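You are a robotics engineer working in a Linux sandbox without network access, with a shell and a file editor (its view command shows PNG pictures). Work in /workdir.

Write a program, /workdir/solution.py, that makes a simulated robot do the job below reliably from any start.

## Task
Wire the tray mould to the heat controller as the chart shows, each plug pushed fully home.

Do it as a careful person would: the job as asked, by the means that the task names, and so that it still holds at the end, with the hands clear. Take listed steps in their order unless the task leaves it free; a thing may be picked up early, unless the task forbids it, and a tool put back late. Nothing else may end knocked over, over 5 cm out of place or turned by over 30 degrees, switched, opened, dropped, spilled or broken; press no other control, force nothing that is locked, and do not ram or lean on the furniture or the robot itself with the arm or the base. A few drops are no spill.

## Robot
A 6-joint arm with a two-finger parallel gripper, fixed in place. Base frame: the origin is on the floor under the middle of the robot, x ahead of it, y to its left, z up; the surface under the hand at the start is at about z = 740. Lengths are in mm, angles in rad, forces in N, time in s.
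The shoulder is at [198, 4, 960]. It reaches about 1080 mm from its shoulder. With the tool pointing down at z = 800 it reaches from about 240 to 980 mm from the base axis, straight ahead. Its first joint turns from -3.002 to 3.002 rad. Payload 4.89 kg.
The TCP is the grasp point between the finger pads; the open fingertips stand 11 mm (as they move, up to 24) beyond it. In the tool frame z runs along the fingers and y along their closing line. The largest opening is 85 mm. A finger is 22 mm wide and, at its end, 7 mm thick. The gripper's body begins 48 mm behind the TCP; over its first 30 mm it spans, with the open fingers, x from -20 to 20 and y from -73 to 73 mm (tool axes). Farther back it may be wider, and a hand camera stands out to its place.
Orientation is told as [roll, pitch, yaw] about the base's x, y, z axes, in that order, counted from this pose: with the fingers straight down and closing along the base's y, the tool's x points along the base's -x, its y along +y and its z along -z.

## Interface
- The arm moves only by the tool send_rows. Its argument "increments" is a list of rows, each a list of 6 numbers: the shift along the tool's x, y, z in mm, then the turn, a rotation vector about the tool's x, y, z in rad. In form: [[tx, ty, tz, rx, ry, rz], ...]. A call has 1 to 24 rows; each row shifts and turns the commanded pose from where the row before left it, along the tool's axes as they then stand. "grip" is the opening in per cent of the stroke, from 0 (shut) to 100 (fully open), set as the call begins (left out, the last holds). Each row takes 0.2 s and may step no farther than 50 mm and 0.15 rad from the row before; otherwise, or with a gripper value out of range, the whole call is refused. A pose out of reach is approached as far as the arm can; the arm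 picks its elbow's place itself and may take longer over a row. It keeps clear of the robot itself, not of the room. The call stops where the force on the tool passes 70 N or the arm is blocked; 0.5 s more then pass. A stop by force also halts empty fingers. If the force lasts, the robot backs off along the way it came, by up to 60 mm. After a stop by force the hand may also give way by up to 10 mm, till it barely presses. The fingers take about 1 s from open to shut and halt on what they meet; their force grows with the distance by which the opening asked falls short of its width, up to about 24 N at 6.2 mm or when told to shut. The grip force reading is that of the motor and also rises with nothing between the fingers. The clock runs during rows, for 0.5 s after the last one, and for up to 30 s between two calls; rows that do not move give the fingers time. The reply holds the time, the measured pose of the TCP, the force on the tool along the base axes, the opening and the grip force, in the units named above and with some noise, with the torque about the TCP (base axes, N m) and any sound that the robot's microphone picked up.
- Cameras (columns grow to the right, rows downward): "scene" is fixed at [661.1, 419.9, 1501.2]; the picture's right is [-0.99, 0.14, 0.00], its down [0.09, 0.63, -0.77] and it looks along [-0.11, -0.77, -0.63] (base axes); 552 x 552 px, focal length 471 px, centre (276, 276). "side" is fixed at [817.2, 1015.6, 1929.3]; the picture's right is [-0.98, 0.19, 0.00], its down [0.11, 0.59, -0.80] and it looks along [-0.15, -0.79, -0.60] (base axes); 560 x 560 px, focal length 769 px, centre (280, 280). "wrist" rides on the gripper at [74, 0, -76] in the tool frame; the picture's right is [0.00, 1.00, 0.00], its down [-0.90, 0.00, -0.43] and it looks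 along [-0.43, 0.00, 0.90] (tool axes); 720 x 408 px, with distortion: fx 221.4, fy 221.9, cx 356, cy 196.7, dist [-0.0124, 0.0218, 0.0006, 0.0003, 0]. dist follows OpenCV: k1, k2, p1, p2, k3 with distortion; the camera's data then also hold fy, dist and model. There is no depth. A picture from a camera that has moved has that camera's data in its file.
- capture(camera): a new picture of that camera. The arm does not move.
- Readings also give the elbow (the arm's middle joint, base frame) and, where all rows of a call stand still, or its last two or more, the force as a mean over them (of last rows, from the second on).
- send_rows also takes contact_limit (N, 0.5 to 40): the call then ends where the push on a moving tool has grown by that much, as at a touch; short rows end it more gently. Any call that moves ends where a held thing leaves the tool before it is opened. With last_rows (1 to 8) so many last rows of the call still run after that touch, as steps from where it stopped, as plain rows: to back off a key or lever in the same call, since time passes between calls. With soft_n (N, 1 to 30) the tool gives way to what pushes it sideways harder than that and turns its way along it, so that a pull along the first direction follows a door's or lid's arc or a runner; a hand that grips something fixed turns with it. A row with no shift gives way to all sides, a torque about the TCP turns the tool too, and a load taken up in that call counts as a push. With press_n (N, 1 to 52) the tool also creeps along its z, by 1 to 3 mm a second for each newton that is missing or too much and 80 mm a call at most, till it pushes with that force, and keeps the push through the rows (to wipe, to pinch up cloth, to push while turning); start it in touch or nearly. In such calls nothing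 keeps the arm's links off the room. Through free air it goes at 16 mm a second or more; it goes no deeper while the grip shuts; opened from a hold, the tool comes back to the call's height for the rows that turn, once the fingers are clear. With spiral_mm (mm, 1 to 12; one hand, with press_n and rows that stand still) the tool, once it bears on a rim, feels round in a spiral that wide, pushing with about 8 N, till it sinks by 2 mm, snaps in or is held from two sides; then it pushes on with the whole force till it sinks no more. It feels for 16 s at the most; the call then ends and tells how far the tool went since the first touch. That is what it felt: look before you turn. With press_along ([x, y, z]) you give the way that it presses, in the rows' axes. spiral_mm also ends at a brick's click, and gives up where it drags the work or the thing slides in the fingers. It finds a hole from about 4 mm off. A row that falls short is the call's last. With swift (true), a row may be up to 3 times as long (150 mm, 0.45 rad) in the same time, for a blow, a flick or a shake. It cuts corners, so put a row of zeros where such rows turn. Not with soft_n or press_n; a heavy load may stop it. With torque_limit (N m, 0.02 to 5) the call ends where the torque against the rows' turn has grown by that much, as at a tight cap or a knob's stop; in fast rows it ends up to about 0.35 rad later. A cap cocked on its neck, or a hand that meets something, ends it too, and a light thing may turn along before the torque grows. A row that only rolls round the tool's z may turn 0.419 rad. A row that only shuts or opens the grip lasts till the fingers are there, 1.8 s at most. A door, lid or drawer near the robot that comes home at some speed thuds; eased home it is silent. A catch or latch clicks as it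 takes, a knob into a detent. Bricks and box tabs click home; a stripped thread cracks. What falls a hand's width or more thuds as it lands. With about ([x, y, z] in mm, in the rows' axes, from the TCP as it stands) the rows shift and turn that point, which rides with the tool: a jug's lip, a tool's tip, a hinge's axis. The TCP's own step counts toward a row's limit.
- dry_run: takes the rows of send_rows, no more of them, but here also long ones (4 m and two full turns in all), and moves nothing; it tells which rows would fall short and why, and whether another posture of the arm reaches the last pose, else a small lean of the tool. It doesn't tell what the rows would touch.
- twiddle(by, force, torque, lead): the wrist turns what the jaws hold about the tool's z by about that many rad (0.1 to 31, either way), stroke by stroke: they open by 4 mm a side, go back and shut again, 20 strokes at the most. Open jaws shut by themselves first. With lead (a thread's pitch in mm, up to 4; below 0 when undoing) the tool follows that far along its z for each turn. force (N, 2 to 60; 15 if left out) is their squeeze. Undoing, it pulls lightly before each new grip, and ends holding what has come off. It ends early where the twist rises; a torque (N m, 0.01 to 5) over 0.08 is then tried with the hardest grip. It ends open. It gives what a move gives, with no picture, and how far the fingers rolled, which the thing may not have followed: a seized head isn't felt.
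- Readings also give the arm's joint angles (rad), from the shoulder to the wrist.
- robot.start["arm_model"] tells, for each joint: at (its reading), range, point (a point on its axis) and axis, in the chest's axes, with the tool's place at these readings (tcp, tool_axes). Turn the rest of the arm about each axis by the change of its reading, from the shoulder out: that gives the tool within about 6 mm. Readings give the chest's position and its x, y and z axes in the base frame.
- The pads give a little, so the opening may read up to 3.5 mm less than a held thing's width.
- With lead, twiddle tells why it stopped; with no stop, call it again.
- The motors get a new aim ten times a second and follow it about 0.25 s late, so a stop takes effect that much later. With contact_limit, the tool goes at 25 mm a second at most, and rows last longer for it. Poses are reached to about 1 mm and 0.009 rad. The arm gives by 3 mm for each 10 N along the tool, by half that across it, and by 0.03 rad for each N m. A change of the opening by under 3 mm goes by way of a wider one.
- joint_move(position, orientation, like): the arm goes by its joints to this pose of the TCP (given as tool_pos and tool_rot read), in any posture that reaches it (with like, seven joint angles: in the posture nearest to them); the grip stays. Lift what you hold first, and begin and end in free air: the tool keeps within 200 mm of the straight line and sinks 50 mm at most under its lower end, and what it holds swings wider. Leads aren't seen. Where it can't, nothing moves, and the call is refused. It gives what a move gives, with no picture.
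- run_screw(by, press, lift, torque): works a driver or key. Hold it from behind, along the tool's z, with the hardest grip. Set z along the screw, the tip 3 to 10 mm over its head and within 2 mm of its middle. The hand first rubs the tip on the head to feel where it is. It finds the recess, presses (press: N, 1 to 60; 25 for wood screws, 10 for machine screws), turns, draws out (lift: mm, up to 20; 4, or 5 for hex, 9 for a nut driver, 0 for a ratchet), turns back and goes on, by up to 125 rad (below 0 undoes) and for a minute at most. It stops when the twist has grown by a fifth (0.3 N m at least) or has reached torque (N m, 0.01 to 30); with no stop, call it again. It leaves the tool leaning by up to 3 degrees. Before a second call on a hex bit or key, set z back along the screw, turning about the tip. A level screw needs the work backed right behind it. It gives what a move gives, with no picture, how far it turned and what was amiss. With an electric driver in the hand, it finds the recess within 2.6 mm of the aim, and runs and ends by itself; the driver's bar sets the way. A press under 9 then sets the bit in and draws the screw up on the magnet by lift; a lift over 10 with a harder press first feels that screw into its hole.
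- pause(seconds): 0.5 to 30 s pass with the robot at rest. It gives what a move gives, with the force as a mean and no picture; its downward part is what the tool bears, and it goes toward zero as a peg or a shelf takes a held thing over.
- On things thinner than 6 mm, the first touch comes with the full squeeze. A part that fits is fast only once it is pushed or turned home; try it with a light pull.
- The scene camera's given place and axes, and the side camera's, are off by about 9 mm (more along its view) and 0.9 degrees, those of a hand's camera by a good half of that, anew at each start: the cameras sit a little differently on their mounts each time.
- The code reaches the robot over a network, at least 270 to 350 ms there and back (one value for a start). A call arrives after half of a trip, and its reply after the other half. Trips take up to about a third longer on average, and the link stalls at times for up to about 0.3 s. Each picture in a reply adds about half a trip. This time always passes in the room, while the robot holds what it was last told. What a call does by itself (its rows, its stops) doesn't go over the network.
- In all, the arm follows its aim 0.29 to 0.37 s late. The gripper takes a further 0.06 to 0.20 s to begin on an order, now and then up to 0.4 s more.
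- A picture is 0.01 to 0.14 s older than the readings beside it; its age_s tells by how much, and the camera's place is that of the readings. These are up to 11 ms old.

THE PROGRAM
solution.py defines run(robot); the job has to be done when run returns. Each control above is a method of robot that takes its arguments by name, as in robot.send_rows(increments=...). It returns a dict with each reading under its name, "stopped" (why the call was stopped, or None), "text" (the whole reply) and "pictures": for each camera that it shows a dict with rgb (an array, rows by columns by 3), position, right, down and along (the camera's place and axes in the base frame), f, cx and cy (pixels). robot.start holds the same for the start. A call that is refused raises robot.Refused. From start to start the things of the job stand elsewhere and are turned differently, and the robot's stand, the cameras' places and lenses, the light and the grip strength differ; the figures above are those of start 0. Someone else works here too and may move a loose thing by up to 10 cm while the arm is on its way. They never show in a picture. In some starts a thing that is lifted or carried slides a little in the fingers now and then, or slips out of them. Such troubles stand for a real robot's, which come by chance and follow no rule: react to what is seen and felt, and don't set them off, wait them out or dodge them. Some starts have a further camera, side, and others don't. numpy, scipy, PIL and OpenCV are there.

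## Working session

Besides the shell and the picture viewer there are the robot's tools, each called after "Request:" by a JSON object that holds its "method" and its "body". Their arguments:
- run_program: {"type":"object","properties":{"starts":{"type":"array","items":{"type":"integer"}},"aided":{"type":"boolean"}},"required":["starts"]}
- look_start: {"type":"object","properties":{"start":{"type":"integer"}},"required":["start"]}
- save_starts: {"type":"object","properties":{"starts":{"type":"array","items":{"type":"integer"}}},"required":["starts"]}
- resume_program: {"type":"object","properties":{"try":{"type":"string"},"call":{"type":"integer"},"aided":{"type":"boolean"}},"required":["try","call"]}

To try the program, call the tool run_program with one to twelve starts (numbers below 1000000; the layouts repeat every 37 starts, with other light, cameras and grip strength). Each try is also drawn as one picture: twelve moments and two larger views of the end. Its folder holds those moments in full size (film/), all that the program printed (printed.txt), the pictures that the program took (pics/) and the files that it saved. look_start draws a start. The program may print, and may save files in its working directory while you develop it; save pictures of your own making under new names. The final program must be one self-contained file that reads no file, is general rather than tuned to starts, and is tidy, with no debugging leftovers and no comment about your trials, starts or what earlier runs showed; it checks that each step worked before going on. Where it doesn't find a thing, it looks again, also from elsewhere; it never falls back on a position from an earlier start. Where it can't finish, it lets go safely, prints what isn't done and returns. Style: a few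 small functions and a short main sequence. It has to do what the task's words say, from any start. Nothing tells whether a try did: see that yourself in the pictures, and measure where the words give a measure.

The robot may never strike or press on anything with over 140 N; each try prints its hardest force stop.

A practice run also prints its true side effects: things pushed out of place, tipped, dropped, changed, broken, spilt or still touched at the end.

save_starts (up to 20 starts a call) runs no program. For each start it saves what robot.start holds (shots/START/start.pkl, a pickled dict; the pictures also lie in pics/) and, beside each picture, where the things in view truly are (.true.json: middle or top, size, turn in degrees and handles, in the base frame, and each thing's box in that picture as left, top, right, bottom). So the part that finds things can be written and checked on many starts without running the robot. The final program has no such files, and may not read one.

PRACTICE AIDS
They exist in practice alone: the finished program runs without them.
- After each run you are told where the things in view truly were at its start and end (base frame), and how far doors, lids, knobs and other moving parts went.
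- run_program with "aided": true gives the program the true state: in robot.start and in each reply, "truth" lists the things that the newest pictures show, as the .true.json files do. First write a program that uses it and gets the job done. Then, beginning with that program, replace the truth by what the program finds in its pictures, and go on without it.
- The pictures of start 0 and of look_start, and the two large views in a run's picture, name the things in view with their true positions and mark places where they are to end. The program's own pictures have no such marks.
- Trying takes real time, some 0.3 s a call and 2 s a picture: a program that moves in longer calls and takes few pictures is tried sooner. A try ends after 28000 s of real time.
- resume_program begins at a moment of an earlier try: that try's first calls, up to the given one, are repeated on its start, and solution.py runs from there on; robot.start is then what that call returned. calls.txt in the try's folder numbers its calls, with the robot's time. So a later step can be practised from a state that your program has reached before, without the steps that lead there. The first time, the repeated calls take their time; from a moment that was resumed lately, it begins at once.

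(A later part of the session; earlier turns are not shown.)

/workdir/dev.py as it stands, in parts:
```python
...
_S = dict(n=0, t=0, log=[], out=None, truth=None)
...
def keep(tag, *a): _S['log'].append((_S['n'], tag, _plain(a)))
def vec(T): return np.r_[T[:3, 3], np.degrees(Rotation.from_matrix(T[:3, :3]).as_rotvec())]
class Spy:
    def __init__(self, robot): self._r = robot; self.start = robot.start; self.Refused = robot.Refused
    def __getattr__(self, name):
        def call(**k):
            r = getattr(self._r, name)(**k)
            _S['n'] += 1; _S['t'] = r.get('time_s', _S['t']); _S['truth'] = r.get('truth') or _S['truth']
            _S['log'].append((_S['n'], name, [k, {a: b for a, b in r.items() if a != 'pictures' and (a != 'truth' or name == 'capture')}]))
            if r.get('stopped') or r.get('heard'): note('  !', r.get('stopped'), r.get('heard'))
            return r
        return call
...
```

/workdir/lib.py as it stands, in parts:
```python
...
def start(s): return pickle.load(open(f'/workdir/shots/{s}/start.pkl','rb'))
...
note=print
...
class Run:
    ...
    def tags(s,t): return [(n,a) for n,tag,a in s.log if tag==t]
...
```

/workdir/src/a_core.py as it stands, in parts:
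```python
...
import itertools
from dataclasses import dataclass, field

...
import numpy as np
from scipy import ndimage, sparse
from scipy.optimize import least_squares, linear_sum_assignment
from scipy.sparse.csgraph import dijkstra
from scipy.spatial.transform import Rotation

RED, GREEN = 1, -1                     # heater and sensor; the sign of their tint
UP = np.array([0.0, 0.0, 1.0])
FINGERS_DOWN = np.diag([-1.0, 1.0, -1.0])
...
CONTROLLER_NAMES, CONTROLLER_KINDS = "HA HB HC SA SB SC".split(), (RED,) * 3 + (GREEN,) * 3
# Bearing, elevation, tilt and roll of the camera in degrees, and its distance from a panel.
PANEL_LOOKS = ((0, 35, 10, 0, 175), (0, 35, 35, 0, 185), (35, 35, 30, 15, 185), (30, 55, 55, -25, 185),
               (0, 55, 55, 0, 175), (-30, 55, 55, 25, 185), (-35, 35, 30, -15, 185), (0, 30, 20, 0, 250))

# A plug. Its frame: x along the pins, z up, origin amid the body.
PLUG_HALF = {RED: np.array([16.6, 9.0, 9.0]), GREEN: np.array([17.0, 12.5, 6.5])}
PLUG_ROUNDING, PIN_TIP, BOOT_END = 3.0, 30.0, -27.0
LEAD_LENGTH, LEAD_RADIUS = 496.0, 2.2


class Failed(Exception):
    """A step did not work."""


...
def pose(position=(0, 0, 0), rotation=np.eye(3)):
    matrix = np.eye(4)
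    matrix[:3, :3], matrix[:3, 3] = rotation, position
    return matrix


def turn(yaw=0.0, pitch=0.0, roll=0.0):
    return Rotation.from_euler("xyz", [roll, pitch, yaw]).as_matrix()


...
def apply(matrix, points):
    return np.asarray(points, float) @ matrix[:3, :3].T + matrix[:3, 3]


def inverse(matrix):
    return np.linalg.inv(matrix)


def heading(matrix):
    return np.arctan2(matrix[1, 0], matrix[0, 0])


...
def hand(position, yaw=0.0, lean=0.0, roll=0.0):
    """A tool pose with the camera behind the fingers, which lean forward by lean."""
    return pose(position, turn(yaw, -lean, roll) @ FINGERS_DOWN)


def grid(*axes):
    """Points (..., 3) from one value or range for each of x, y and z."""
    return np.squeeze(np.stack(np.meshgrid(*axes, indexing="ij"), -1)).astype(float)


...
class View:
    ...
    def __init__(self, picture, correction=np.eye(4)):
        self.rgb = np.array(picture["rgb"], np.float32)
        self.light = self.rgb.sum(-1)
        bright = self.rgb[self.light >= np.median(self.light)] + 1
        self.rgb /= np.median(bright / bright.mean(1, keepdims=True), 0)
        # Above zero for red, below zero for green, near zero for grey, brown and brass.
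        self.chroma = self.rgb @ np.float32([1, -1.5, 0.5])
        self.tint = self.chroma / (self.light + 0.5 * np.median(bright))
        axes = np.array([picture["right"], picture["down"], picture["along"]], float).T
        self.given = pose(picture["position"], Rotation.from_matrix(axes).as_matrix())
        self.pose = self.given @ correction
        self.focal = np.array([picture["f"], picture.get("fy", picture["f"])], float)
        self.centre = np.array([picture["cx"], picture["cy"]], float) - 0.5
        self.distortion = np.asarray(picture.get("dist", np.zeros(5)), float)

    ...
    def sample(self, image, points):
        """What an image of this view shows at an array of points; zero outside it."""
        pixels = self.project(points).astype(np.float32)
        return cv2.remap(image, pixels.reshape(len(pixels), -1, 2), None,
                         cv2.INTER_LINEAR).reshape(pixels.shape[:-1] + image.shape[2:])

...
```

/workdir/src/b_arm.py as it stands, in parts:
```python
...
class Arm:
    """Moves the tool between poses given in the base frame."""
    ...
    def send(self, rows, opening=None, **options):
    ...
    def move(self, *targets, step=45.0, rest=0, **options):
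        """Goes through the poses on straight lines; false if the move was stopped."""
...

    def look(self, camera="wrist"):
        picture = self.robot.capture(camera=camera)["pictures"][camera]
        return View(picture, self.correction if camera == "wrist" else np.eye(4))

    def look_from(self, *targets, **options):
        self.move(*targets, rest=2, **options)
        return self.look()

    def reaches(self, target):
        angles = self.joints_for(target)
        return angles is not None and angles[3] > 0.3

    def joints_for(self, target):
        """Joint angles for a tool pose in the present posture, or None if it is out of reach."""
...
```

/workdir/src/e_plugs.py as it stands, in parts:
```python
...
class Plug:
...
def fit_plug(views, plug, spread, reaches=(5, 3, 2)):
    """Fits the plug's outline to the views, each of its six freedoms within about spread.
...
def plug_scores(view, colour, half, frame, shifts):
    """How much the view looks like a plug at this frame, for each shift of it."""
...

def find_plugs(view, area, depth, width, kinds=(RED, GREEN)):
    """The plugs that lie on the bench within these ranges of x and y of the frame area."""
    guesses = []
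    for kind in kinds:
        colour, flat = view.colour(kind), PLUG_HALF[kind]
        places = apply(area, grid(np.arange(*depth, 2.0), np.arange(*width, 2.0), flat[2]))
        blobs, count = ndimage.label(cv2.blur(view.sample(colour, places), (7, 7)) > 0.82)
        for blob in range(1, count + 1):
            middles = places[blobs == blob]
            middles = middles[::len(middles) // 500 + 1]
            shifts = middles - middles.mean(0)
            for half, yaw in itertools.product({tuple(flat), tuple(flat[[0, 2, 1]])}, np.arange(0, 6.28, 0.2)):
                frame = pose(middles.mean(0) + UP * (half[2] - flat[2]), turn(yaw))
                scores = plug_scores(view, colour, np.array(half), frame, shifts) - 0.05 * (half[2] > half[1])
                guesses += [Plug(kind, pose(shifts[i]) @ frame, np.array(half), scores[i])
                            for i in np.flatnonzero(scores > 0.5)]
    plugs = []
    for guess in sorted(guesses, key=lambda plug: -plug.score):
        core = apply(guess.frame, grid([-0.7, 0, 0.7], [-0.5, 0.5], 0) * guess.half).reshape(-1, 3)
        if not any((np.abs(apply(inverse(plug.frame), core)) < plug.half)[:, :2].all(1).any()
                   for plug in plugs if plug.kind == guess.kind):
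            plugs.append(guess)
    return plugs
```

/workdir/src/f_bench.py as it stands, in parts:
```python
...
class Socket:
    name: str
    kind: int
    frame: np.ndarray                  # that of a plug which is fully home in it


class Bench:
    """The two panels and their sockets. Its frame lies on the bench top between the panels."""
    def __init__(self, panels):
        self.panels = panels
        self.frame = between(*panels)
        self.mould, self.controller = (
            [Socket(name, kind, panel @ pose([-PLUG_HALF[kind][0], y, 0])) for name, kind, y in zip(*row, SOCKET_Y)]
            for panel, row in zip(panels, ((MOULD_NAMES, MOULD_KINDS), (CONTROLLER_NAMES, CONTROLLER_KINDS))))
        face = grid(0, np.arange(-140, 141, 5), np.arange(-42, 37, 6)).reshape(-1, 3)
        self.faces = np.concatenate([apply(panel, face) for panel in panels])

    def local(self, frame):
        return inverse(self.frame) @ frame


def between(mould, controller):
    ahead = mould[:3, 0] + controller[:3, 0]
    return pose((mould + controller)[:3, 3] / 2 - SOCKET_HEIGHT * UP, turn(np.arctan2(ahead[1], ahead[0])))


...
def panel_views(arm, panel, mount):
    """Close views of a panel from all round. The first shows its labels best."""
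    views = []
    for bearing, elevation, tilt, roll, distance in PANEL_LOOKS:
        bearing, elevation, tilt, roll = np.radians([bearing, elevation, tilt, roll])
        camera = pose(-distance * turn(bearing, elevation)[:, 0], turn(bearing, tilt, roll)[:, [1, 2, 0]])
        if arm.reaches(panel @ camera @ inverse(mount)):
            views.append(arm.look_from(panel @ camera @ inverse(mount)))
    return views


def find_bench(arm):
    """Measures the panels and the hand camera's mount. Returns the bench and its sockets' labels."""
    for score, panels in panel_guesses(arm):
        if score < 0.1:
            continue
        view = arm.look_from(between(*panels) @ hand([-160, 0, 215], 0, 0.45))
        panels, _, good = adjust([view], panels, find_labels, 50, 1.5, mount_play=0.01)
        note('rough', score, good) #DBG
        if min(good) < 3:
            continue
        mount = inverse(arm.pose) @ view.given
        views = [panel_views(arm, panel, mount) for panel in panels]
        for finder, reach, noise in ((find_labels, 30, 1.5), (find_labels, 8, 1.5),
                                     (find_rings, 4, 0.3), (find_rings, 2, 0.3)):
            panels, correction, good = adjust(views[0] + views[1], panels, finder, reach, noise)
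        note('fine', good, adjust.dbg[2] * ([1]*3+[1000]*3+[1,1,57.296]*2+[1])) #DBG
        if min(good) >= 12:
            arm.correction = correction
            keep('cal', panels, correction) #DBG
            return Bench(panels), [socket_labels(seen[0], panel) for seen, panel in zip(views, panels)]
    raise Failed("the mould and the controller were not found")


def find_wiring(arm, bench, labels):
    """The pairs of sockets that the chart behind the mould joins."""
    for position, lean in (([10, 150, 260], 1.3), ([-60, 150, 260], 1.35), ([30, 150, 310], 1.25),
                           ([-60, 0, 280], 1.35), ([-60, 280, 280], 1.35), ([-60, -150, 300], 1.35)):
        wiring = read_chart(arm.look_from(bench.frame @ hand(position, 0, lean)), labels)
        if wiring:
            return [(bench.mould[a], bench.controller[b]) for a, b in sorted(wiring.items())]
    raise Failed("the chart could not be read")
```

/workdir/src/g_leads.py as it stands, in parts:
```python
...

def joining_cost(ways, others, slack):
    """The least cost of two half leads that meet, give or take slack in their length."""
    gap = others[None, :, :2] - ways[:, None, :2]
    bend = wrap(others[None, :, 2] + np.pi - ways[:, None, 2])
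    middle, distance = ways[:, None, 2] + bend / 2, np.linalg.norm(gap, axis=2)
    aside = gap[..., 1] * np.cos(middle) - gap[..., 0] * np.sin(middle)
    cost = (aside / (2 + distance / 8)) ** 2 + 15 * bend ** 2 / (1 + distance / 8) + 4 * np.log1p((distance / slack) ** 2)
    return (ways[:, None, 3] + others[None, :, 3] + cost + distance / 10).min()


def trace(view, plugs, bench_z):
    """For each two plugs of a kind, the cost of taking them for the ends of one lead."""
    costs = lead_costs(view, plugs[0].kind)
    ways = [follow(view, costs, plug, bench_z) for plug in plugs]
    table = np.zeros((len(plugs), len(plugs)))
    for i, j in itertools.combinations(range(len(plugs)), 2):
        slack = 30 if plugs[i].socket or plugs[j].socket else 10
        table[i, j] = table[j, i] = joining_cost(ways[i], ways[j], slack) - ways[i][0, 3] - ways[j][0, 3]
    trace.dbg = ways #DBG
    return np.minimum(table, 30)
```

```bash
cd /workdir && python - <<'E'
s=open('src/a_core.py').read()
s=s.replace("from dataclasses import dataclass, field","from dataclasses import dataclass, replace").replace("ndimage, sparse","ndimage").replace("least_squares, linear_sum_assignment","least_squares").replace("from scipy.sparse.csgraph import dijkstra\n","")
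s=s.replace('''def grid(''','''def raised(matrix, height):
    return pose(height * UP) @ matrix


def distance(a, b):
    return np.linalg.norm(a[:3, 3] - b[:3, 3])


def grid(''')
s=s.replace('''        axes = np.array([picture["right"]''','''        self.coloured = self.colour(RED) + self.colour(GREEN)
        axes = np.array([picture["right"]''')
s=s.replace('''496.0, 2.2
''','''496.0, 2.2
PAIRINGS = np.array([p for p in itertools.permutations(range(6)) if all(p[p[i]] == i != p[i] for i in range(6))])

FINGER_PLAY = 7.0                      # by how much the fingers open wider than what they take
SEATING_FORCE = 26.0
''')
open('src/a_core.py','w').write(s)

s=open('src/b_arm.py').read()
s=s.replace('''    def look(self''','''    def settle(self, target):
        """Trims the aim until the fingertips are where the target puts them."""
        for _ in range(4):
            error = apply(target, [0, 0, 20]) - apply(self.pose, [0, 0, 20])
            if np.linalg.norm(error) < 0.6:
                break
            self.move(pose(0.75 * error) @ self.aim, rest=1)

    def look(self''')
open('src/b_arm.py','w').write(s)

s=open('src/f_bench.py').read()
s=s.replace('''fully home in it
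''','''fully home in it
    partner: "Socket" = None           # the one that the chart joins it to
    filled: bool = False
''')
s=s.replace('''        face = grid(0, np.arange(-140, 141, 5), np.arange(-42, 37, 6)).reshape(-1, 3)
''','''        self.sockets = [socket for pair in zip(self.mould[::-1], self.controller) for socket in pair]
        face = grid([-3, 20], np.arange(-141, 142, 6), np.arange(-39, 40, 6)).reshape(-1, 3)
''')
s=s.replace('''        return inverse(self.frame) @ frame
''','''        return inverse(self.frame) @ frame

    def hides(self, view, frame):
        """Whether a panel stands between the camera and this place."""
        eye, place = self.local(view.pose)[:3, 3], self.local(frame)[:3, 3]
        return place[0] > -5 and abs(np.interp(0, [eye[0], place[0]], [eye[1], place[1]])) < 300
''')
s=s.replace('''"""The pairs of sockets that the chart behind the mould joins."""''','''"""Gives each socket its partner from the chart behind the mould."""''')
s=s.replace('''        if wiring:
            return [(bench.mould[a], bench.controller[b]) for a, b in sorted(wiring.items())]
''','''        if wiring:
            for a, b in wiring.items():
                bench.mould[a].partner, bench.controller[b].partner = bench.controller[b], bench.mould[a]
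            return
''')
s=s.replace("roll, distance in PANEL_LOOKS","roll, away in PANEL_LOOKS").replace("pose(-distance * turn","pose(-away * turn").replace("if min(good) < 3:","if min(good) < 2:")
open('src/f_bench.py','w').write(s)

s=open('src/g_leads.py').read()
a=s.index("def joining_cost");b=s.index("def trace")
s=s[:a]+s[a:b].replace("distance","apart")+s[b:]
s+='''class Leads:
    """The six plugs of one kind, followed from look to look, and the cost of each way to pair them."""

    def __init__(self):
        self.plugs, self.costs = [], np.zeros(len(PAIRINGS))
        self.handled = None            # the index of the plug that the hand has moved since the last look

    def update(self, view, plugs, bench_z):
        costs = self.carried_over(plugs) if self.plugs else 0.0
        trust = 0.25 if any(plug.socket for plug in plugs) else 0.5
        traced = trace(view, plugs, bench_z)[range(6), PAIRINGS].sum(1) / 2
        note('pairing', plugs[0].kind, 'kept', np.argmin(costs), np.ptp(np.sort(costs + 0 * traced)[:2]), 'traced', np.argmin(traced), np.ptp(np.sort(traced)[:2]), 'min score', min(p.score for p in plugs)) #DBG
        self.plugs, self.costs, self.handled = plugs, costs + trust * traced, None

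    def carried_over(self, plugs):
        """The costs for the plugs as they lie now. Plugs mostly stay put unless their lead was handled."""
        marks = [np.array([apply(plug.frame, grid([-20, 20], 0, 0)).ravel() for plug in some])
                 for some in (self.plugs, plugs)]
        moved = np.linalg.norm(marks[0][:, None] - marks[1], axis=2) / np.sqrt(2)
        still, shifted = ((1 + (moved / scale) ** 2) ** -2 / scale ** 2 for scale in (5, 50))
        orders = np.array(list(itertools.permutations(range(6))))
        costs = dict.fromkeys(map(tuple, PAIRINGS), np.inf)
        for pairing, cost in zip(PAIRINGS, self.costs - self.costs.min()):
            stirred = np.where(pairing == self.handled, 0.8, 0.1) * [1e-4 if p.socket else 1 for p in self.plugs]
            surprise = -np.log(still + stirred[:, None] * (shifted - still))[range(6), orders].sum(1)
            for order, total in zip(orders, cost + surprise):
                renamed = tuple(order[pairing[np.argsort(order)]])
                costs[renamed] = min(costs[renamed], total)
        return np.array(list(costs.values()))

    def other_end(self, plug):
        """The plug at the other end of this one's lead, and how much more any other would cost."""
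        ends = PAIRINGS[:, self.plugs.index(plug)]
        best = ends[np.argmin(self.costs)]
        return self.plugs[best], self.costs[ends != best].min() - self.costs.min()


def plugs_in_view(view, bench, kind):
    """The plugs of a kind in their sockets, then the loose ones; six at the most."""
    half = PLUG_HALF[kind]
    top = grid([-12, -6, 0, 6], [-5, 0, 5], half[2])
    seated = [Plug(kind, socket.frame, half, 1.0, socket) for socket in bench.sockets if socket.kind == kind
              and socket.filled and view.sample(view.colour(kind), apply(socket.frame, top)).mean() > 0.5]
    loose = [replace(fit_plug([view], plug, LYING, (4, 3)), score=plug.score)
             for plug in find_plugs(view, bench.frame, (-440, 70), (-640, 640), kind)
             if not bench.hides(view, plug.frame) and not any(covers(view, other, plug) for other in seated)]
    return (seated + loose)[:6]


def covers(view, plug, other):
    """Whether the other plug is seen through this one, and so is only its image."""
    sight = np.linspace(view.pose[:3, 3], other.frame[:3, 3], 200)
    return (np.abs(apply(inverse(plug.frame), sight)) < plug.half + 2).all(1).any()


def survey(arm, bench, leads):
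    """Finds all twelve plugs, from further places where one isn't seen well."""
    best = {kind: (0.0, None, None) for kind in leads}
    for position, lean in SURVEY_LOOKS:
        view = arm.look_from(bench.frame @ hand(position, 0, lean), opening=85)
        keep('over') #DBG
        for kind in leads:
            plugs = plugs_in_view(view, bench, kind)
            clarity = min(plug.score for plug in plugs) if len(plugs) == 6 else 0.0
            best[kind] = max(best[kind], (clarity, view, plugs), key=lambda seen: seen[0])
        if min(seen[0] for seen in best.values()) > 0.58:
            break
    for kind, (_, view, plugs) in best.items():
        if not plugs:
            raise Failed("not all plugs are to be seen")
        leads[kind].update(view, plugs, bench.frame[2, 3])
    for socket in bench.sockets:
        socket.filled = any(plug.socket is socket for plug in leads[socket.kind].plugs)
    audit(bench, leads) #DBG


'''
open('src/g_leads.py','w').write(s)

s=open('src/e_plugs.py').read()
a=s.index("def find_plugs")
s=s[:a]+'''def find_plugs(view, area, depth, width, kind):
    """The plugs that lie on the bench within these ranges of x and y of the frame area, clearest first."""
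    colour, flat = view.colour(kind), PLUG_HALF[kind]
    places = apply(area, grid(np.arange(*depth, 2.0), np.arange(*width, 2.0), flat[2]))
    blobs, count = ndimage.label(cv2.blur(view.sample(colour, places), (7, 7)) > 0.8)
    guesses = []
    for blob in range(1, count + 1):
        middles = places[blobs == blob]
        middles = middles[::len(middles) // 500 + 1]
        shifts = middles - middles.mean(0)
        for half, yaw in itertools.product({tuple(flat), tuple(flat[[0, 2, 1]])}, np.arange(0, 6.28, 0.2)):
            frame = pose(middles.mean(0) + UP * (half[2] - flat[2]), turn(yaw))
            scores = plug_scores(view, colour, np.array(half), frame, shifts) - 0.05 * (half[2] > half[1])
            guesses += [Plug(kind, pose(shifts[i]) @ frame, np.array(half), scores[i])
                        for i in np.argsort(-scores)[:30] if scores[i] > 0.4]
    guesses.sort(key=lambda plug: -plug.score)
    cores = np.array([apply(plug.frame, grid([-0.7, 0, 0.7], [-0.5, 0.5], 0) * plug.half) for plug in guesses])
    plugs, free = [], np.ones(len(guesses), bool)
    while free.any():
        plugs.append(guesses[np.argmax(free)])
        free &= ~(np.abs(apply(inverse(plugs[-1].frame), cores)) < plugs[-1].half)[..., :2].all(3).any((1, 2))
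    return plugs


'''
open('src/e_plugs.py','w').write(s)

s=open('src/a_core.py').read()
s=s.replace('''
# A plug. Its''','''# Place and lean of the hand over the bench.
SURVEY_LOOKS = (([-150, 0, 280], 0.05), ([-150, -220, 240], 0.05), ([-150, 220, 240], 0.05),
                ([-60, 0, 330], 0.0), ([-220, 0, 300], 0.3))

# A plug. Its''')
s=s.replace('''LEAD_LENGTH, LEAD''','''# How far a fit may shift and turn a plug, by what keeps it in place.
LYING, FREE = (5, 5, 0.1, 0.01, 0.01, 0.2), (5, 5, 3, 0.15, 0.08, 0.2)
HELD, SEATED = (3, 0.5, 2, 0.01, 0.08, 0.01), (5, 1, 0.1, 0.01, 0.01, 0.01)
LEAD_LENGTH, LEAD''')
open('src/a_core.py','w').write(s)
E
cat > src/h_grips.py <<'E'
# ---------------------------------------------------------------- choosing a grip

@dataclass
class Grip:
    tool: np.ndarray                   # the tool's pose in the plug's frame
    width: float


def fingertip(opening):
    """How far the fingertips stand beyond the TCP."""
    return 24 - (opening / 2 - 4.7) ** 2 / 114


def side_grip(plug, lean=0.25, along=-1.0, lift=0.0):
    """By its two sides, with the pins free."""
    tips = [along, 0, 1.5 + lift + 11 * np.sin(lean) - plug.half[2]]
    return Grip(hand(tips, 0, lean) @ pose([0, 0, -fingertip(2 * plug.half[1])]), 2 * plug.half[1])


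def end_grips(plug):
    """By the ends of its body, above the boot and the pins: this needs no room beside the plug."""
    clear = 5.3 if plug.half[2] <= plug.half[1] else 8.0
    return [Grip(hand([0, 0, 0], side * np.pi / 2, lean) @ pose([aside, 0, -clear - fingertip(2 * plug.half[0])]),
                 2 * plug.half[0])
            for lean, aside in ((0.5, 1), (-0.5, -1), (0.3, 4), (-0.3, -4)) for side in (1, -1)]


def clutter(view, plug, along=0.0):
    """The share of the bench on both sides of a plug that leads or other plugs cover."""
    sides = np.outer([-1, 1], plug.half[1] + np.arange(4, 14, 2)).ravel()
    return view.sample(view.coloured, apply(plug.frame, grid(along + np.arange(-13, 14, 2), sides, 0))).mean()


def side_grips(view, plug):
    """The grips that clear the leads beside the plug come first; the others keep above them."""
    if plug.half[2] > plug.half[1]:
        return []
    covered = {along: max(clutter(view, plug, along) - 0.03, 0) for along in (-1.0, -7.0, 2.0)}
    return [side_grip(plug, lean, along, 3.7 if covered[along] else 0.0)
            for lean in (0.25, 0.42) for along in sorted(covered, key=lambda along: covered[along] > 0)]


def obstacles(bench, plugs):
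    points = [bench.faces]
    for plug in plugs:
        body = grid(np.linspace(-1, 1, 5), np.linspace(-1, 1, 3), [0, 1]).reshape(-1, 3) * (plug.half - 0.5)
        ends = grid([BOOT_END, -22, 23, PIN_TIP], [-4, 4], 2).reshape(-1, 3)
        points.append(apply(plug.frame, np.r_[body, ends]))
    return np.concatenate(points)


def room(frame, grip, points):
    """How far the hand keeps from the points when it takes a plug at this frame."""
    half = (grip.width + FINGER_PLAY) / 2
    x, y, z = apply(inverse(frame @ grip.tool), points).T
    # Fingertips, fingers, knuckles, links, body and camera: from x, to x, half width, from height.
    parts = np.array([[-11, 11, half + 7.5, 0], [-11, 11, half + 12, 12], [-20, 20, half + 32, 38],
                      [-20, 20, 60, 55], [-20, 20, 68, 68], [-60, 105, 48, 78]]).T[..., None]
    return np.max([parts[0] - x, x - parts[1], np.abs(y) - parts[2], parts[3] + z - fingertip(grip.width)], 0).min()


def first_grip(arm, grips, frames, points):
    """The first of the grips that has room, and is within reach, at all of these frames."""
    return next((grip for grip in grips if all(room(frame, grip, points) > 0 for frame in frames)
                 and all(arm.reaches(frame @ grip.tool) for frame in frames)), None)


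def free_places(view, bench, plug, anchor, points):
    """Frames near the plug where it could be laid and then taken by its sides, best first."""
    places, here = [], bench.local(plug.frame)
    flat = replace(plug, half=PLUG_HALF[plug.kind])
    rolls = (1.0, -1.0) if plug.half[2] > plug.half[1] else (0.0,)
    yaw = np.clip(heading(here), -1.9, 1.9)
    tether = max(distance(plug.frame, anchor.frame) + (0 if anchor.socket else 30), LEAD_LENGTH - 40)
    for x, y in here[:2, 3] + grid(np.arange(-120, 91, 15), np.arange(-60, 61, 15)).reshape(-1, 2):
        frame = bench.frame @ pose([x, y, flat.half[2]], turn(yaw))
        if -290 < x < -80 and distance(frame, anchor.frame) < tether and distance(frame, plug.frame) > 25:
            space = min(room(frame, side_grip(flat), points), 8)
            cost = distance(frame, plug.frame) - 15 * space + 300 * clutter(view, replace(flat, frame=frame))
            places += [(cost, frame @ pose([0, 0, 7 * abs(roll)], turn(0, 0, roll))) for roll in rolls]
    return [frame for _, frame in sorted(places, key=lambda place: place[0])]


E
cat > src/i_handle.py <<'E'
# ---------------------------------------------------------------- handling a plug

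def clear_height(bench, tool, height=125.0):
    """The tool's pose, raised if need be until the hand is clear of all plugs and leads."""
    return raised(tool, max(height - bench.local(tool)[2, 3], 0))


def look_closely(arm, bench, plug):
    """A close view of a loose plug, which also renews the plug's place."""
    x, y = bench.local(plug.frame)[:2, 3]
    looks = [bench.frame @ hand([min(x + 45, 0), y, 125], 0, lean) for lean in (0.2, 0.45)]
    view = arm.look_from(next(filter(arm.reaches, looks), looks[-1]))
    keep('close', replace(plug)) #DBG
    found = find_plugs(view, bench.frame, (x - 12, x + 12), (y - 12, y + 12), plug.kind)
    if not found:
        raise Failed("a plug is no longer where it was")
    plug.frame, plug.half = fit_plug([view], found[0], LYING).frame, found[0].half
    note('close', vec(bench.local(plug.frame)), plug.half[2], found[0].score) #DBG
    return view


def take(arm, bench, view, plug, grip):
    """Shuts the fingers on a plug. Returns the plug's frame in the tool's."""
    above = plug.frame @ grip.tool @ pose([0, 0, -28])
    nearer = arm.look_from(clear_height(bench, above), above, opening=grip.width + FINGER_PLAY)
    seen = fit_plug([view, nearer], plug, SEATED if plug.socket else FREE)
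    keep('above', replace(seen)) #DBG
    note('above', vec(inverse(plug.frame) @ seen.frame), seen.score, fit_plug([nearer], seen, HELD).score, 'grip', vec(grip.tool @ pose([0, 0, 23.5], FINGERS_DOWN))) #DBG
    if fit_plug([nearer], seen, HELD).score < 0.35:
        raise Failed("a plug is no longer where it was")
    frame = pose(seen.frame[:3, 3], turn(heading(seen.frame), -np.arcsin(seen.frame[2, 0])))
    if frame[2, 3] < plug.frame[2, 3] + 1.5:
        frame = pose([*frame[:2, 3], plug.frame[2, 3]], turn(heading(frame)))
    target = frame @ grip.tool
    arm.move(target @ pose([0, 0, -20]) @ inverse(arm.pose) @ arm.aim, rest=1)
    arm.settle(target @ pose([0, 0, -20]))
    arm.move(arm.aim @ pose([0, 0, 20]), step=5, rest=1, contact_limit=8)
    note('down', vec(inverse(target) @ arm.pose), arm.reading['force']) #DBG
    if distance(arm.pose, target) > 3:
        raise Failed("something is in the fingers' way")
    arm.move(opening=0, rest=2)
    note('shut', arm.reading['gripper_width'], arm.reading['force']) #DBG
    check_hold(arm, grip)
    held = inverse(grip.tool)
    held[[0, 2], 3] = (inverse(arm.pose) @ frame)[[0, 2], 3]
    return held


def check_hold(arm, grip):
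    if abs(arm.reading["gripper_width"] - grip.width) > 2.2:
        raise Failed("the plug is not square between the fingers")


def release(arm, bench):
    arm.move(opening=min(arm.reading["gripper_width"], 34) + FINGER_PLAY, rest=2)
    back = arm.aim @ pose([0, 0, -30])
    arm.move(back, clear_height(bench, back), step=20)


def lay_down(arm, target, lift):
    """Carries what is held over to the tool pose target, lift above it, and lowers it till it touches."""
    over = raised(target, lift)
    if arm.move(raised(arm.aim, max(over[2, 3] - arm.aim[2, 3], 0)), over, raised(target, 14), step=15, rest=1):
        arm.move(raised(arm.aim, target[2, 3] + 0.5 - arm.pose[2, 3]), step=4, rest=1, contact_limit=6)


def push_home(arm, socket, held):
    """Pushes the held plug, whose pins have entered, until it sinks no farther."""
    ahead, sunk = socket.frame[:3, 0], -np.inf
    for _ in range(14):
        force, before = -ahead @ arm.reading["mean force"], sunk
        sunk = (inverse(socket.frame) @ arm.pose @ held)[0, 3]
        note('  push', sunk, force) #DBG
        if (force > SEATING_FORCE and sunk - before < 0.4) or force > SEATING_FORCE + 10 or sunk > 5:
            break
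        arm.move(pose(ahead * np.clip((SEATING_FORCE - force) / 3, 1, 6)) @ arm.aim, step=2, rest=2)
    home = force > SEATING_FORCE - 4 and sunk > -3
    for _ in range(3):
        force = np.array(arm.reading["mean force"])
        if -ahead @ force > 5:
            arm.move(pose(-ahead * (-ahead @ force - 2) / 3.3) @ arm.aim, step=3, rest=2)
    note('  eased', vec(inverse(socket.frame) @ arm.pose @ held), socket.frame[:3, :3].T @ arm.reading['mean force']) #DBG
    return home


def insert(arm, socket, plug, grip, held):
    """Brings the held plug before the socket, checks how it sits in the fingers and pushes it home."""
    ahead = socket.frame[:3, 0]
    for attempt in range(2):
        view = arm.look_from(socket.frame @ pose([-48, 0, 0]) @ inverse(held), step=20)
        check_hold(arm, grip)
        seen = fit_plug([view], replace(plug, frame=arm.pose @ held), HELD, (8, 5, 3, 2))
        slid = inverse(arm.pose @ held) @ seen.frame
        keep('held', replace(plug, frame=arm.pose @ held, socket=None)) #DBG
        note('held', vec(slid), seen.score, 'true', true_offset(arm.pose @ held)) #DBG
        if distance(slid, pose()) > 1.5 or abs(slid[2, 0]) > 0.06:
            held = held @ slid
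        before = socket.frame @ pose([plug.half[0] - PIN_TIP - 4, 0, 0]) @ inverse(held)
        arm.move(before @ inverse(arm.pose) @ arm.aim, step=12, rest=1)
        arm.settle(before)
        arm.move(pose(10 * ahead) @ arm.aim, step=2, rest=2)
        check_hold(arm, grip)
        note('enter', vec(inverse(socket.frame) @ arm.pose @ held), socket.frame[:3, :3].T @ arm.reading['mean force']) #DBG
        if -ahead @ arm.reading["mean force"] > 10:
            arm.move(pose(-5 * ahead) @ arm.aim)
            arm.send([np.zeros(6)] * 3, press_n=15, spiral_mm=6, press_along=(ahead @ arm.aim[:3, :3]).tolist())
            arm.move(rest=2)
            note('spiral', vec(inverse(socket.frame) @ arm.pose @ held)) #DBG
        if push_home(arm, socket, held):
            return
    raise Failed(f"the plug would not go into {socket.name}")


E
cat > src/j_job.py <<'E'
# ---------------------------------------------------------------- the job

def others(leads, plug):
    return [other for some in leads.values() for other in some.plugs if other is not plug]


def move_clear(arm, bench, leads, plug, view):
    """Lays a plug that can't be taken by its sides where it can."""
    points = obstacles(bench, others(leads, plug))
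    grips = [grip for grip in end_grips(plug) + side_grips(view, plug) if first_grip(arm, [grip], [plug.frame], points)]
    for place in free_places(view, bench, plug, leads[plug.kind].other_end(plug)[0], points)[:30]:
        grip = first_grip(arm, grips, [place], points)
        if grip:
            break
    else:
        raise Failed("there is no room to take a plug")
    note('MOVE to', vec(bench.local(place))) #DBG
    leads[plug.kind].handled = leads[plug.kind].plugs.index(plug)
    held = take(arm, bench, view, plug, grip)
    lay_down(arm, place @ inverse(held), 28)
    arm.look(); keep('laid') #DBG
    check_hold(arm, grip)
    plug.frame = place


def plug_in(arm, bench, leads, plug, socket, view, grip):
    leads[plug.kind].handled = leads[plug.kind].plugs.index(plug)
    held = take(arm, bench, view, plug, grip)
    taken = arm.pose
    try:
        arm.move(raised(arm.aim, 70), socket.frame @ pose([-65, 0, 35]) @ inverse(held), step=25)
        check_hold(arm, grip)
        insert(arm, socket, plug, grip, held)
    except Failed:
        if arm.reading["gripper_width"] > 3:
            arm.move(pose(-40 * socket.frame[:3, 0]) @ arm.aim, step=10)
            lay_down(arm, taken, 70)
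        raise
    plug.frame, plug.socket, socket.filled = socket.frame, socket, True


def candidates(bench, leads, socket):
    """The plugs that may go into the socket: the far end of its partner's lead, or else
    those of the unused leads, the ends on the socket's side and farthest from the panels first."""
    if socket.partner.filled:
        return [leads.other_end(next(plug for plug in leads.plugs if plug.socket is socket.partner))[0]]
    side = np.sign(bench.local(socket.frame)[1, 3])
    unused = [plug for plug in leads.plugs if not plug.socket and not leads.other_end(plug)[0].socket
              and side * (bench.local(plug.frame) - bench.local(leads.other_end(plug)[0].frame))[1, 3] >= 0]
    return sorted(unused, key=lambda plug: bench.local(plug.frame)[0, 3])


def advance(arm, bench, leads, socket, misses):
    """One step toward filling the socket: plugs it, or first moves a plug to where it can be taken."""
    loose = [plug for plug in others(leads, None) if not plug.socket]
    cramped = [plug for plug in loose if room(plug.frame, side_grip(plug), bench.faces) < 0
               and first_grip(arm, end_grips(plug), [plug.frame], obstacles(bench, others(leads, plug)))]
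    if cramped and misses < 2:
        plug = min(cramped, key=lambda plug: bench.local(plug.frame)[0, 3])
        return move_clear(arm, bench, leads, plug, look_closely(arm, bench, plug))
    plugs = [plug for plug in candidates(bench, leads[socket.kind], socket) if not plug.socket]
    if not plugs:
        raise Failed(f"no plug for {socket.name} was found")
    plug = max(plugs, key=lambda plug: min(room(plug.frame, side_grip(plug), obstacles(bench, others(leads, plug))), 2))
    view = look_closely(arm, bench, plug)
    grip = first_grip(arm, side_grips(view, plug), [plug.frame, socket.frame @ pose([-3, 0, 0])],
                      obstacles(bench, others(leads, plug)))
    if grip and misses % 3 != 2:
        plug_in(arm, bench, leads, plug, socket, view, grip)
    else:
        move_clear(arm, bench, leads, plug, view)


def check_seats(arm, bench):
    """Looks down on each plug in its socket. Returns the first that stands proud, with that view."""
    for sockets in (bench.mould[:3], bench.mould[3:], bench.controller[:3], bench.controller[3:]):
        view = arm.look_from(sockets[1].frame @ hand([15, 0, 85], 0, 0.1), opening=85)
        keep('seats') #DBG
        for socket in sockets:
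            plug = fit_plug([view], Plug(socket.kind, socket.frame, PLUG_HALF[socket.kind]), SEATED, (8, 5, 3, 2))
            note('seat', socket.name, vec(inverse(socket.frame) @ plug.frame), plug.score, 'true', true_offset(socket.frame)) #DBG


def wire(arm, bench):
    """Fills the sockets from the middle outward, so that no lead has to go round another."""
    leads, misses = {RED: Leads(), GREEN: Leads()}, 0
    for _ in range(60):
        try:
            survey(arm, bench, leads)
            empty = [socket for socket in bench.sockets if not socket.filled]
            if not empty:
                check_seats(arm, bench)
                return
            note('=====', empty[0].name) #DBG
            advance(arm, bench, leads, empty[0], misses)
            misses = 0
        except Failed as failure:
            note('FAILED', failure) #DBG
            misses += 1
            if misses > 6:
                raise
        finally:
            release(arm, bench)
    raise Failed("too many steps went wrong")


def run(robot):
    arm = Arm(robot)
    try:
        bench, labels = find_bench(arm)
        find_wiring(arm, bench, labels)
        wire(arm, bench)
        print("All six leads are wired as the chart shows.")
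    except Failed as failure:
        print(f"Not done: {failure}.")
E
python - <<'E'
s=open('/workdir/dev.py').read()
s=s.replace("class Spy:",'''def _true_plugs(): return [(RED if 'heater' in x['name'] else GREEN, x) for x in _S['truth'] or [] if 'plug' in x['name']]
def true_offset(frame):
    T = [(apply(inverse(frame), x['centre']) - [1.3, 0, 0], x.get('tilt')) for k, x in _true_plugs()]
    T = [t for t in T if np.linalg.norm(t[0]) < 25]
    return '%s %s' % min(T, key=lambda t: np.linalg.norm(t[0])) if T else None
def audit(bench, leads):
    keep('state', [[replace(p, socket=p.socket and p.socket.name) for p in L.plugs] for L in leads.values()], [L.costs for L in leads.values()])
    T = _S['truth'] or []
    for i, x in enumerate(T[:-2]):
        if 'lead' in x['name'] and 'plug' in T[i + 1]['name'] and 'plug' in T[i + 2]['name']:
            L = leads[RED if 'heater' in x['name'] else GREEN]
            a, b = (min(L.plugs, key=lambda p: np.linalg.norm(p.frame[:3, 3] - t['centre'])) for t in T[i + 1:i + 3])
            d = max(np.linalg.norm(p.frame[:3, 3] - t['centre']) for p, t in zip((a, b), T[i + 1:i + 3]))
            if L.other_end(a)[0] is not b or d > 15: note('AUDIT wrong', x['name'], L.other_end(a)[0] is b, d)
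class Spy:''')
s=s.replace("note('  !', r.get('stopped'), r.get('heard'))","note('  !', (r.get('stopped') or '')[:90], r.get('heard') or '')")
open('/workdir/dev.py','w').write(s)
E
cat > build.sh <<'E'
cd /workdir && cat src/*.py dev.py > solution.py && python -c "import solution"
E
sh build.sh; python -m pyflakes solution.py 2>&1 | head
cat > t15.py <<'E'
from lib import *
import lib
lib.keep=lib.audit=lambda *a:None
r=Run('007_start28');v=r.view(r.tags('over')[-1][0])
class R: start=start(28)
arm=Arm(R);arm.reading=r.tags('send_rows')[20][1][1];arm.look_from=lambda *a,**k:v
L={1:Leads(),-1:Leads()}
for i in range(2):
    t=time.time();survey(arm,r.bench,L);print(time.time()-t)
for p in others(L,None):
    pts=obstacles(r.bench,others(L,p));t=time.time()
    g=first_grip(arm,side_grips(v,p),[p.frame,r.bench.mould[0].frame@pose([-3,0,0])],pts);e=first_grip(arm,end_grips(p),[p.frame],pts)
    print(r.bench.local(p.frame)[:2,3],g and g.tool[:3,3],e and e.tool[:3,3],r.bench.local(free_places(v,r.bench,p,L[p.kind].other_end(p)[0],pts)[0])[:2,3],'%.2f'%(time.time()-t))
E
python t15.py
```

```text
python3.13: No module named pyflakes
pairing 1 kept 0 0.0 traced 12 57.378044067567096 min score 0.7898138761520386
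pairing -1 kept 0 0.0 traced 10 15.573683411873631 min score 0.5351547002792358
7.758291244506836
pairing 1 kept 12 19.973393102661934 traced 12 57.378044067567096 min score 0.7898138761520386
pairing -1 kept 10 7.786841705936816 traced 10 15.573683411873631 min score 0.5351547002792358
7.51648473739624
[-225.82  169.81] [-6.9   0.   22.02] [ -0.   -14.33  24.14] [-240.82  139.81] 0.03
[-88.82 261.07] [-6.9   0.   22.02] [-0.   14.33 24.14] [-88.82 231.07] 0.03
[ -66.53 -283.85] None [ -0.   -14.33  24.14] [-111.53 -313.85] 0.02
[-101.2  -380.75] [-6.9   0.   18.32] [ -0.   -14.33  24.14] [-101.2  -350.75] 0.03
[-72.05 156.83] None [-0.   14.33 24.14] [-87.05 186.83] 0.02
[-203.44 -360.02] [-6.9   0.   18.32] [ -0.   -14.33  24.14] [-233.44 -375.02] 0.03
[-205.98  285.71] [-6.81  0.   20.46] [ -0.   -14.29  24.07] [-205.98  255.71] 0.03
[-127.73  285.19] [-6.81  0.   20.46] [-0.   14.29 24.07] [-127.73  315.19] 0.03
[-36.04 262.97] None [-0.   14.29 24.07] [-96.04 217.97] 0.02
[-126.89 -261.65] [-6.81  0.   24.16] [ -0.   -14.29  24.07] [-171.89 -261.65] 0.03
[ -89.9  -236.13] [-6.81  0.   24.16] [ -0.   -14.29  24.07] [-164.9  -221.13] 0.03
[ -42.62 -283.39] None None [-162.62 -223.39] 0.02
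```

```bash
cd /workdir && python - <<'E'
s=open('src/b_arm.py').read()
s=s.replace('''        angles = self.joints_for(target)
        return angles is not None and angles[3] > 0.3
''','''        """Whether the arm gets there without winding up its wrist or stretching its elbow."""
        if Rotation.from_matrix(self.aim[:3, :3].T @ target[:3, :3]).magnitude() > 2.3:
            return False
        angles = self.joints_for(target)
        return angles is not None and angles[3] > 0.3
''')
open('src/b_arm.py','w').write(s)
E
sh build.sh
```

```text
(no output)
```

Request:
{"method": "run_program", "body": {"starts": [0,5,18], "aided": true}}

```text
start 0: the program ran to its end; ended at 569 s after 315 calls; force stops 0; side effects: none; picture: runs/008_start0/film.png
truly, at the start (base frame, mm): heater lead middle [422.0, -223.0, 744.0]; heater plug middle [610.0, -23.0, 749.0], turned -43.0 degrees; heater plug middle [233.0, -422.0, 749.0], turned 137.0 degrees; sensor lead middle [458.0, -257.0, 744.0]; sensor plug middle [651.0, -62.0, 746.0], turned -45.0 degrees; sensor plug middle [265.0, -451.0, 746.0], turned 133.0 degrees; heater lead middle [477.0, -326.0, 744.0]; heater plug middle [662.0, -123.0, 749.0], turned -49.0 degrees; heater plug middle [295.0, -531.0, 749.0], turned 138.0 degrees; sensor lead middle [386.0, -370.0, 744.0]; sensor plug middle [645.0, -285.0, 747.0], turned -74.0 degrees; sensor plug middle [158.0, -509.0, 746.0], turned 135.0 degrees; heater lead middle [458.0, -419.0, 744.0]; heater plug middle [648.0, -221.0, 749.0], turned -44.0 degrees; heater plug middle [268.0, -617.0, 749.0], turned 136.0 degrees; sensor lead middle [582.0, -371.0, 743.0]
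truly, at the end (base frame, mm): heater lead middle [492.0, -289.0, 760.0]; heater plug middle [644.0, -338.0, 782.0], turned -135.0 degrees; heater plug middle [553.0, -429.0, 782.0], turned -135.0 degrees; sensor lead middle [405.0, -323.0, 751.0]; sensor plug middle [612.0, -369.0, 782.0], turned -135.0 degrees; sensor plug middle [232.0, -488.0, 746.0], turned 144.0 degrees; heater lead middle [502.0, -291.0, 751.0]; heater plug middle [669.0, -118.0, 749.0], turned -34.0 degrees; heater plug middle [522.0, -460.0, 782.0], turned -135.0 degrees; sensor lead middle [352.0, -350.0, 743.0]; sensor plug middle [595.0, -262.0, 746.0], turned -94.0 degrees; sensor plug middle [143.0, -523.0, 746.0], turned 131.0 degrees; heater lead middle [452.0, -446.0, 744.0]; heater plug middle [648.0, -254.0, 749.0], turned -43.0 degrees; heater plug middle [254.0, -637.0, 749.0], turned 130.0 degrees; sensor lead middle [561.0, -349.0, 743.0]
Not done: the plug is not square between the fingers.

start 5: the program ran to its end; ended at 952 s after 519 calls; force stops 0; side effects: none; picture: runs/008_start5/film.png
truly, at the start (base frame, mm): heater lead middle [601.0, -215.0, 744.0]; heater plug middle [809.0, -36.0, 749.0], turned -49.0 degrees; heater plug middle [393.0, -394.0, 749.0], turned 131.0 degrees; sensor lead middle [704.0, -202.0, 743.0]; sensor plug middle [922.0, -37.0, 746.0], turned -53.0 degrees; sensor plug middle [486.0, -367.0, 746.0], turned 127.0 degrees; heater lead middle [570.0, -343.0, 745.0]; heater plug middle [760.0, -145.0, 749.0], turned -44.0 degrees; heater plug middle [380.0, -541.0, 749.0], turned 136.0 degrees; sensor lead middle [653.0, -311.0, 743.0]; sensor plug middle [847.0, -117.0, 746.0], turned -45.0 degrees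; sensor plug middle [460.0, -505.0, 746.0], turned 135.0 degrees; heater lead middle [688.0, -380.0, 744.0]; heater plug middle [899.0, -204.0, 749.0], turned -50.0 degrees; heater plug middle [478.0, -556.0, 749.0], turned 130.0 degrees; sensor lead middle [772.0, -347.0, 743.0]
truly, at the end (base frame, mm): heater lead middle [640.0, -282.0, 759.0]; heater plug middle [785.0, -338.0, 782.0], turned -135.0 degrees; heater plug middle [695.0, -429.0, 782.0], turned -135.0 degrees; sensor lead middle [594.0, -347.0, 758.0]; sensor plug middle [754.0, -369.0, 782.0], turned -135.0 degrees; sensor plug middle [601.0, -522.0, 782.0], turned -135.0 degrees; heater lead middle [704.0, -258.0, 761.0]; heater plug middle [910.0, -214.0, 782.0], turned -135.0 degrees; heater plug middle [664.0, -460.0, 782.0], turned -135.0 degrees; sensor lead middle [670.0, -347.0, 758.0]; sensor plug middle [878.0, -245.0, 782.0], turned -135.0 degrees; sensor plug middle [570.0, -553.0, 782.0], turned -135.0 degrees; heater lead middle [642.0, -312.0, 759.0]; heater plug middle [847.0, -276.0, 782.0], turned -135.0 degrees; heater plug middle [632.0, -491.0, 782.0], turned -135.0 degrees; sensor lead middle [630.0, -372.0, 758.0]
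All six leads are wired as the chart shows.

start 18: the program ran to its end; ended at 862 s after 446 calls; force stops 0; side effects: none; picture: runs/008_start18/film.png
truly, at the start (base frame, mm): heater lead middle [557.0, -154.0, 744.0]; heater plug middle [759.0, 31.0, 749.0], turned -48.0 degrees; heater plug middle [354.0, -340.0, 749.0], turned 132.0 degrees; sensor lead middle [598.0, -186.0, 743.0]; sensor plug middle [792.0, 8.0, 746.0], turned -45.0 degrees; sensor plug middle [404.0, -379.0, 746.0], turned 135.0 degrees; heater lead middle [512.0, -219.0, 744.0]; heater plug middle [715.0, -34.0, 749.0], turned -48.0 degrees; heater plug middle [310.0, -405.0, 749.0], turned 132.0 degrees; sensor lead middle [681.0, -196.0, 743.0]; sensor plug middle [874.0, 0.0, 746.0], turned -45.0 degrees; sensor plug middle [489.0, -390.0, 746.0], turned 135.0 degrees; heater lead middle [747.0, -270.0, 745.0]; heater plug middle [932.0, -67.0, 749.0], turned -46.0 degrees; heater plug middle [573.0, -482.0, 749.0], turned 142.0 degrees; sensor lead middle [648.0, -382.0, 743.0]
truly, at the end (base frame, mm): heater lead middle [641.0, -211.0, 759.0]; heater plug middle [785.0, -267.0, 782.0], turned -135.0 degrees; heater plug middle [694.0, -358.0, 782.0], turned -135.0 degrees; sensor lead middle [574.0, -286.0, 759.0]; sensor plug middle [754.0, -298.0, 782.0], turned -135.0 degrees; sensor plug middle [601.0, -451.0, 782.0], turned -135.0 degrees; heater lead middle [703.0, -187.0, 766.0]; heater plug middle [909.0, -143.0, 783.0], turned -135.0 degrees; heater plug middle [663.0, -389.0, 782.0], turned -135.0 degrees; sensor lead middle [607.0, -303.0, 763.0]; sensor plug middle [816.0, -236.0, 782.0], turned -135.0 degrees; sensor plug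 middle [539.0, -513.0, 782.0], turned -135.0 degrees; heater lead middle [652.0, -227.0, 756.0]; heater plug middle [847.0, -205.0, 781.0], turned -135.0 degrees; heater plug middle [632.0, -420.0, 782.0], turned -135.0 degrees; sensor lead middle [671.0, -274.0, 763.0]
All six leads are wired as the chart shows.
```

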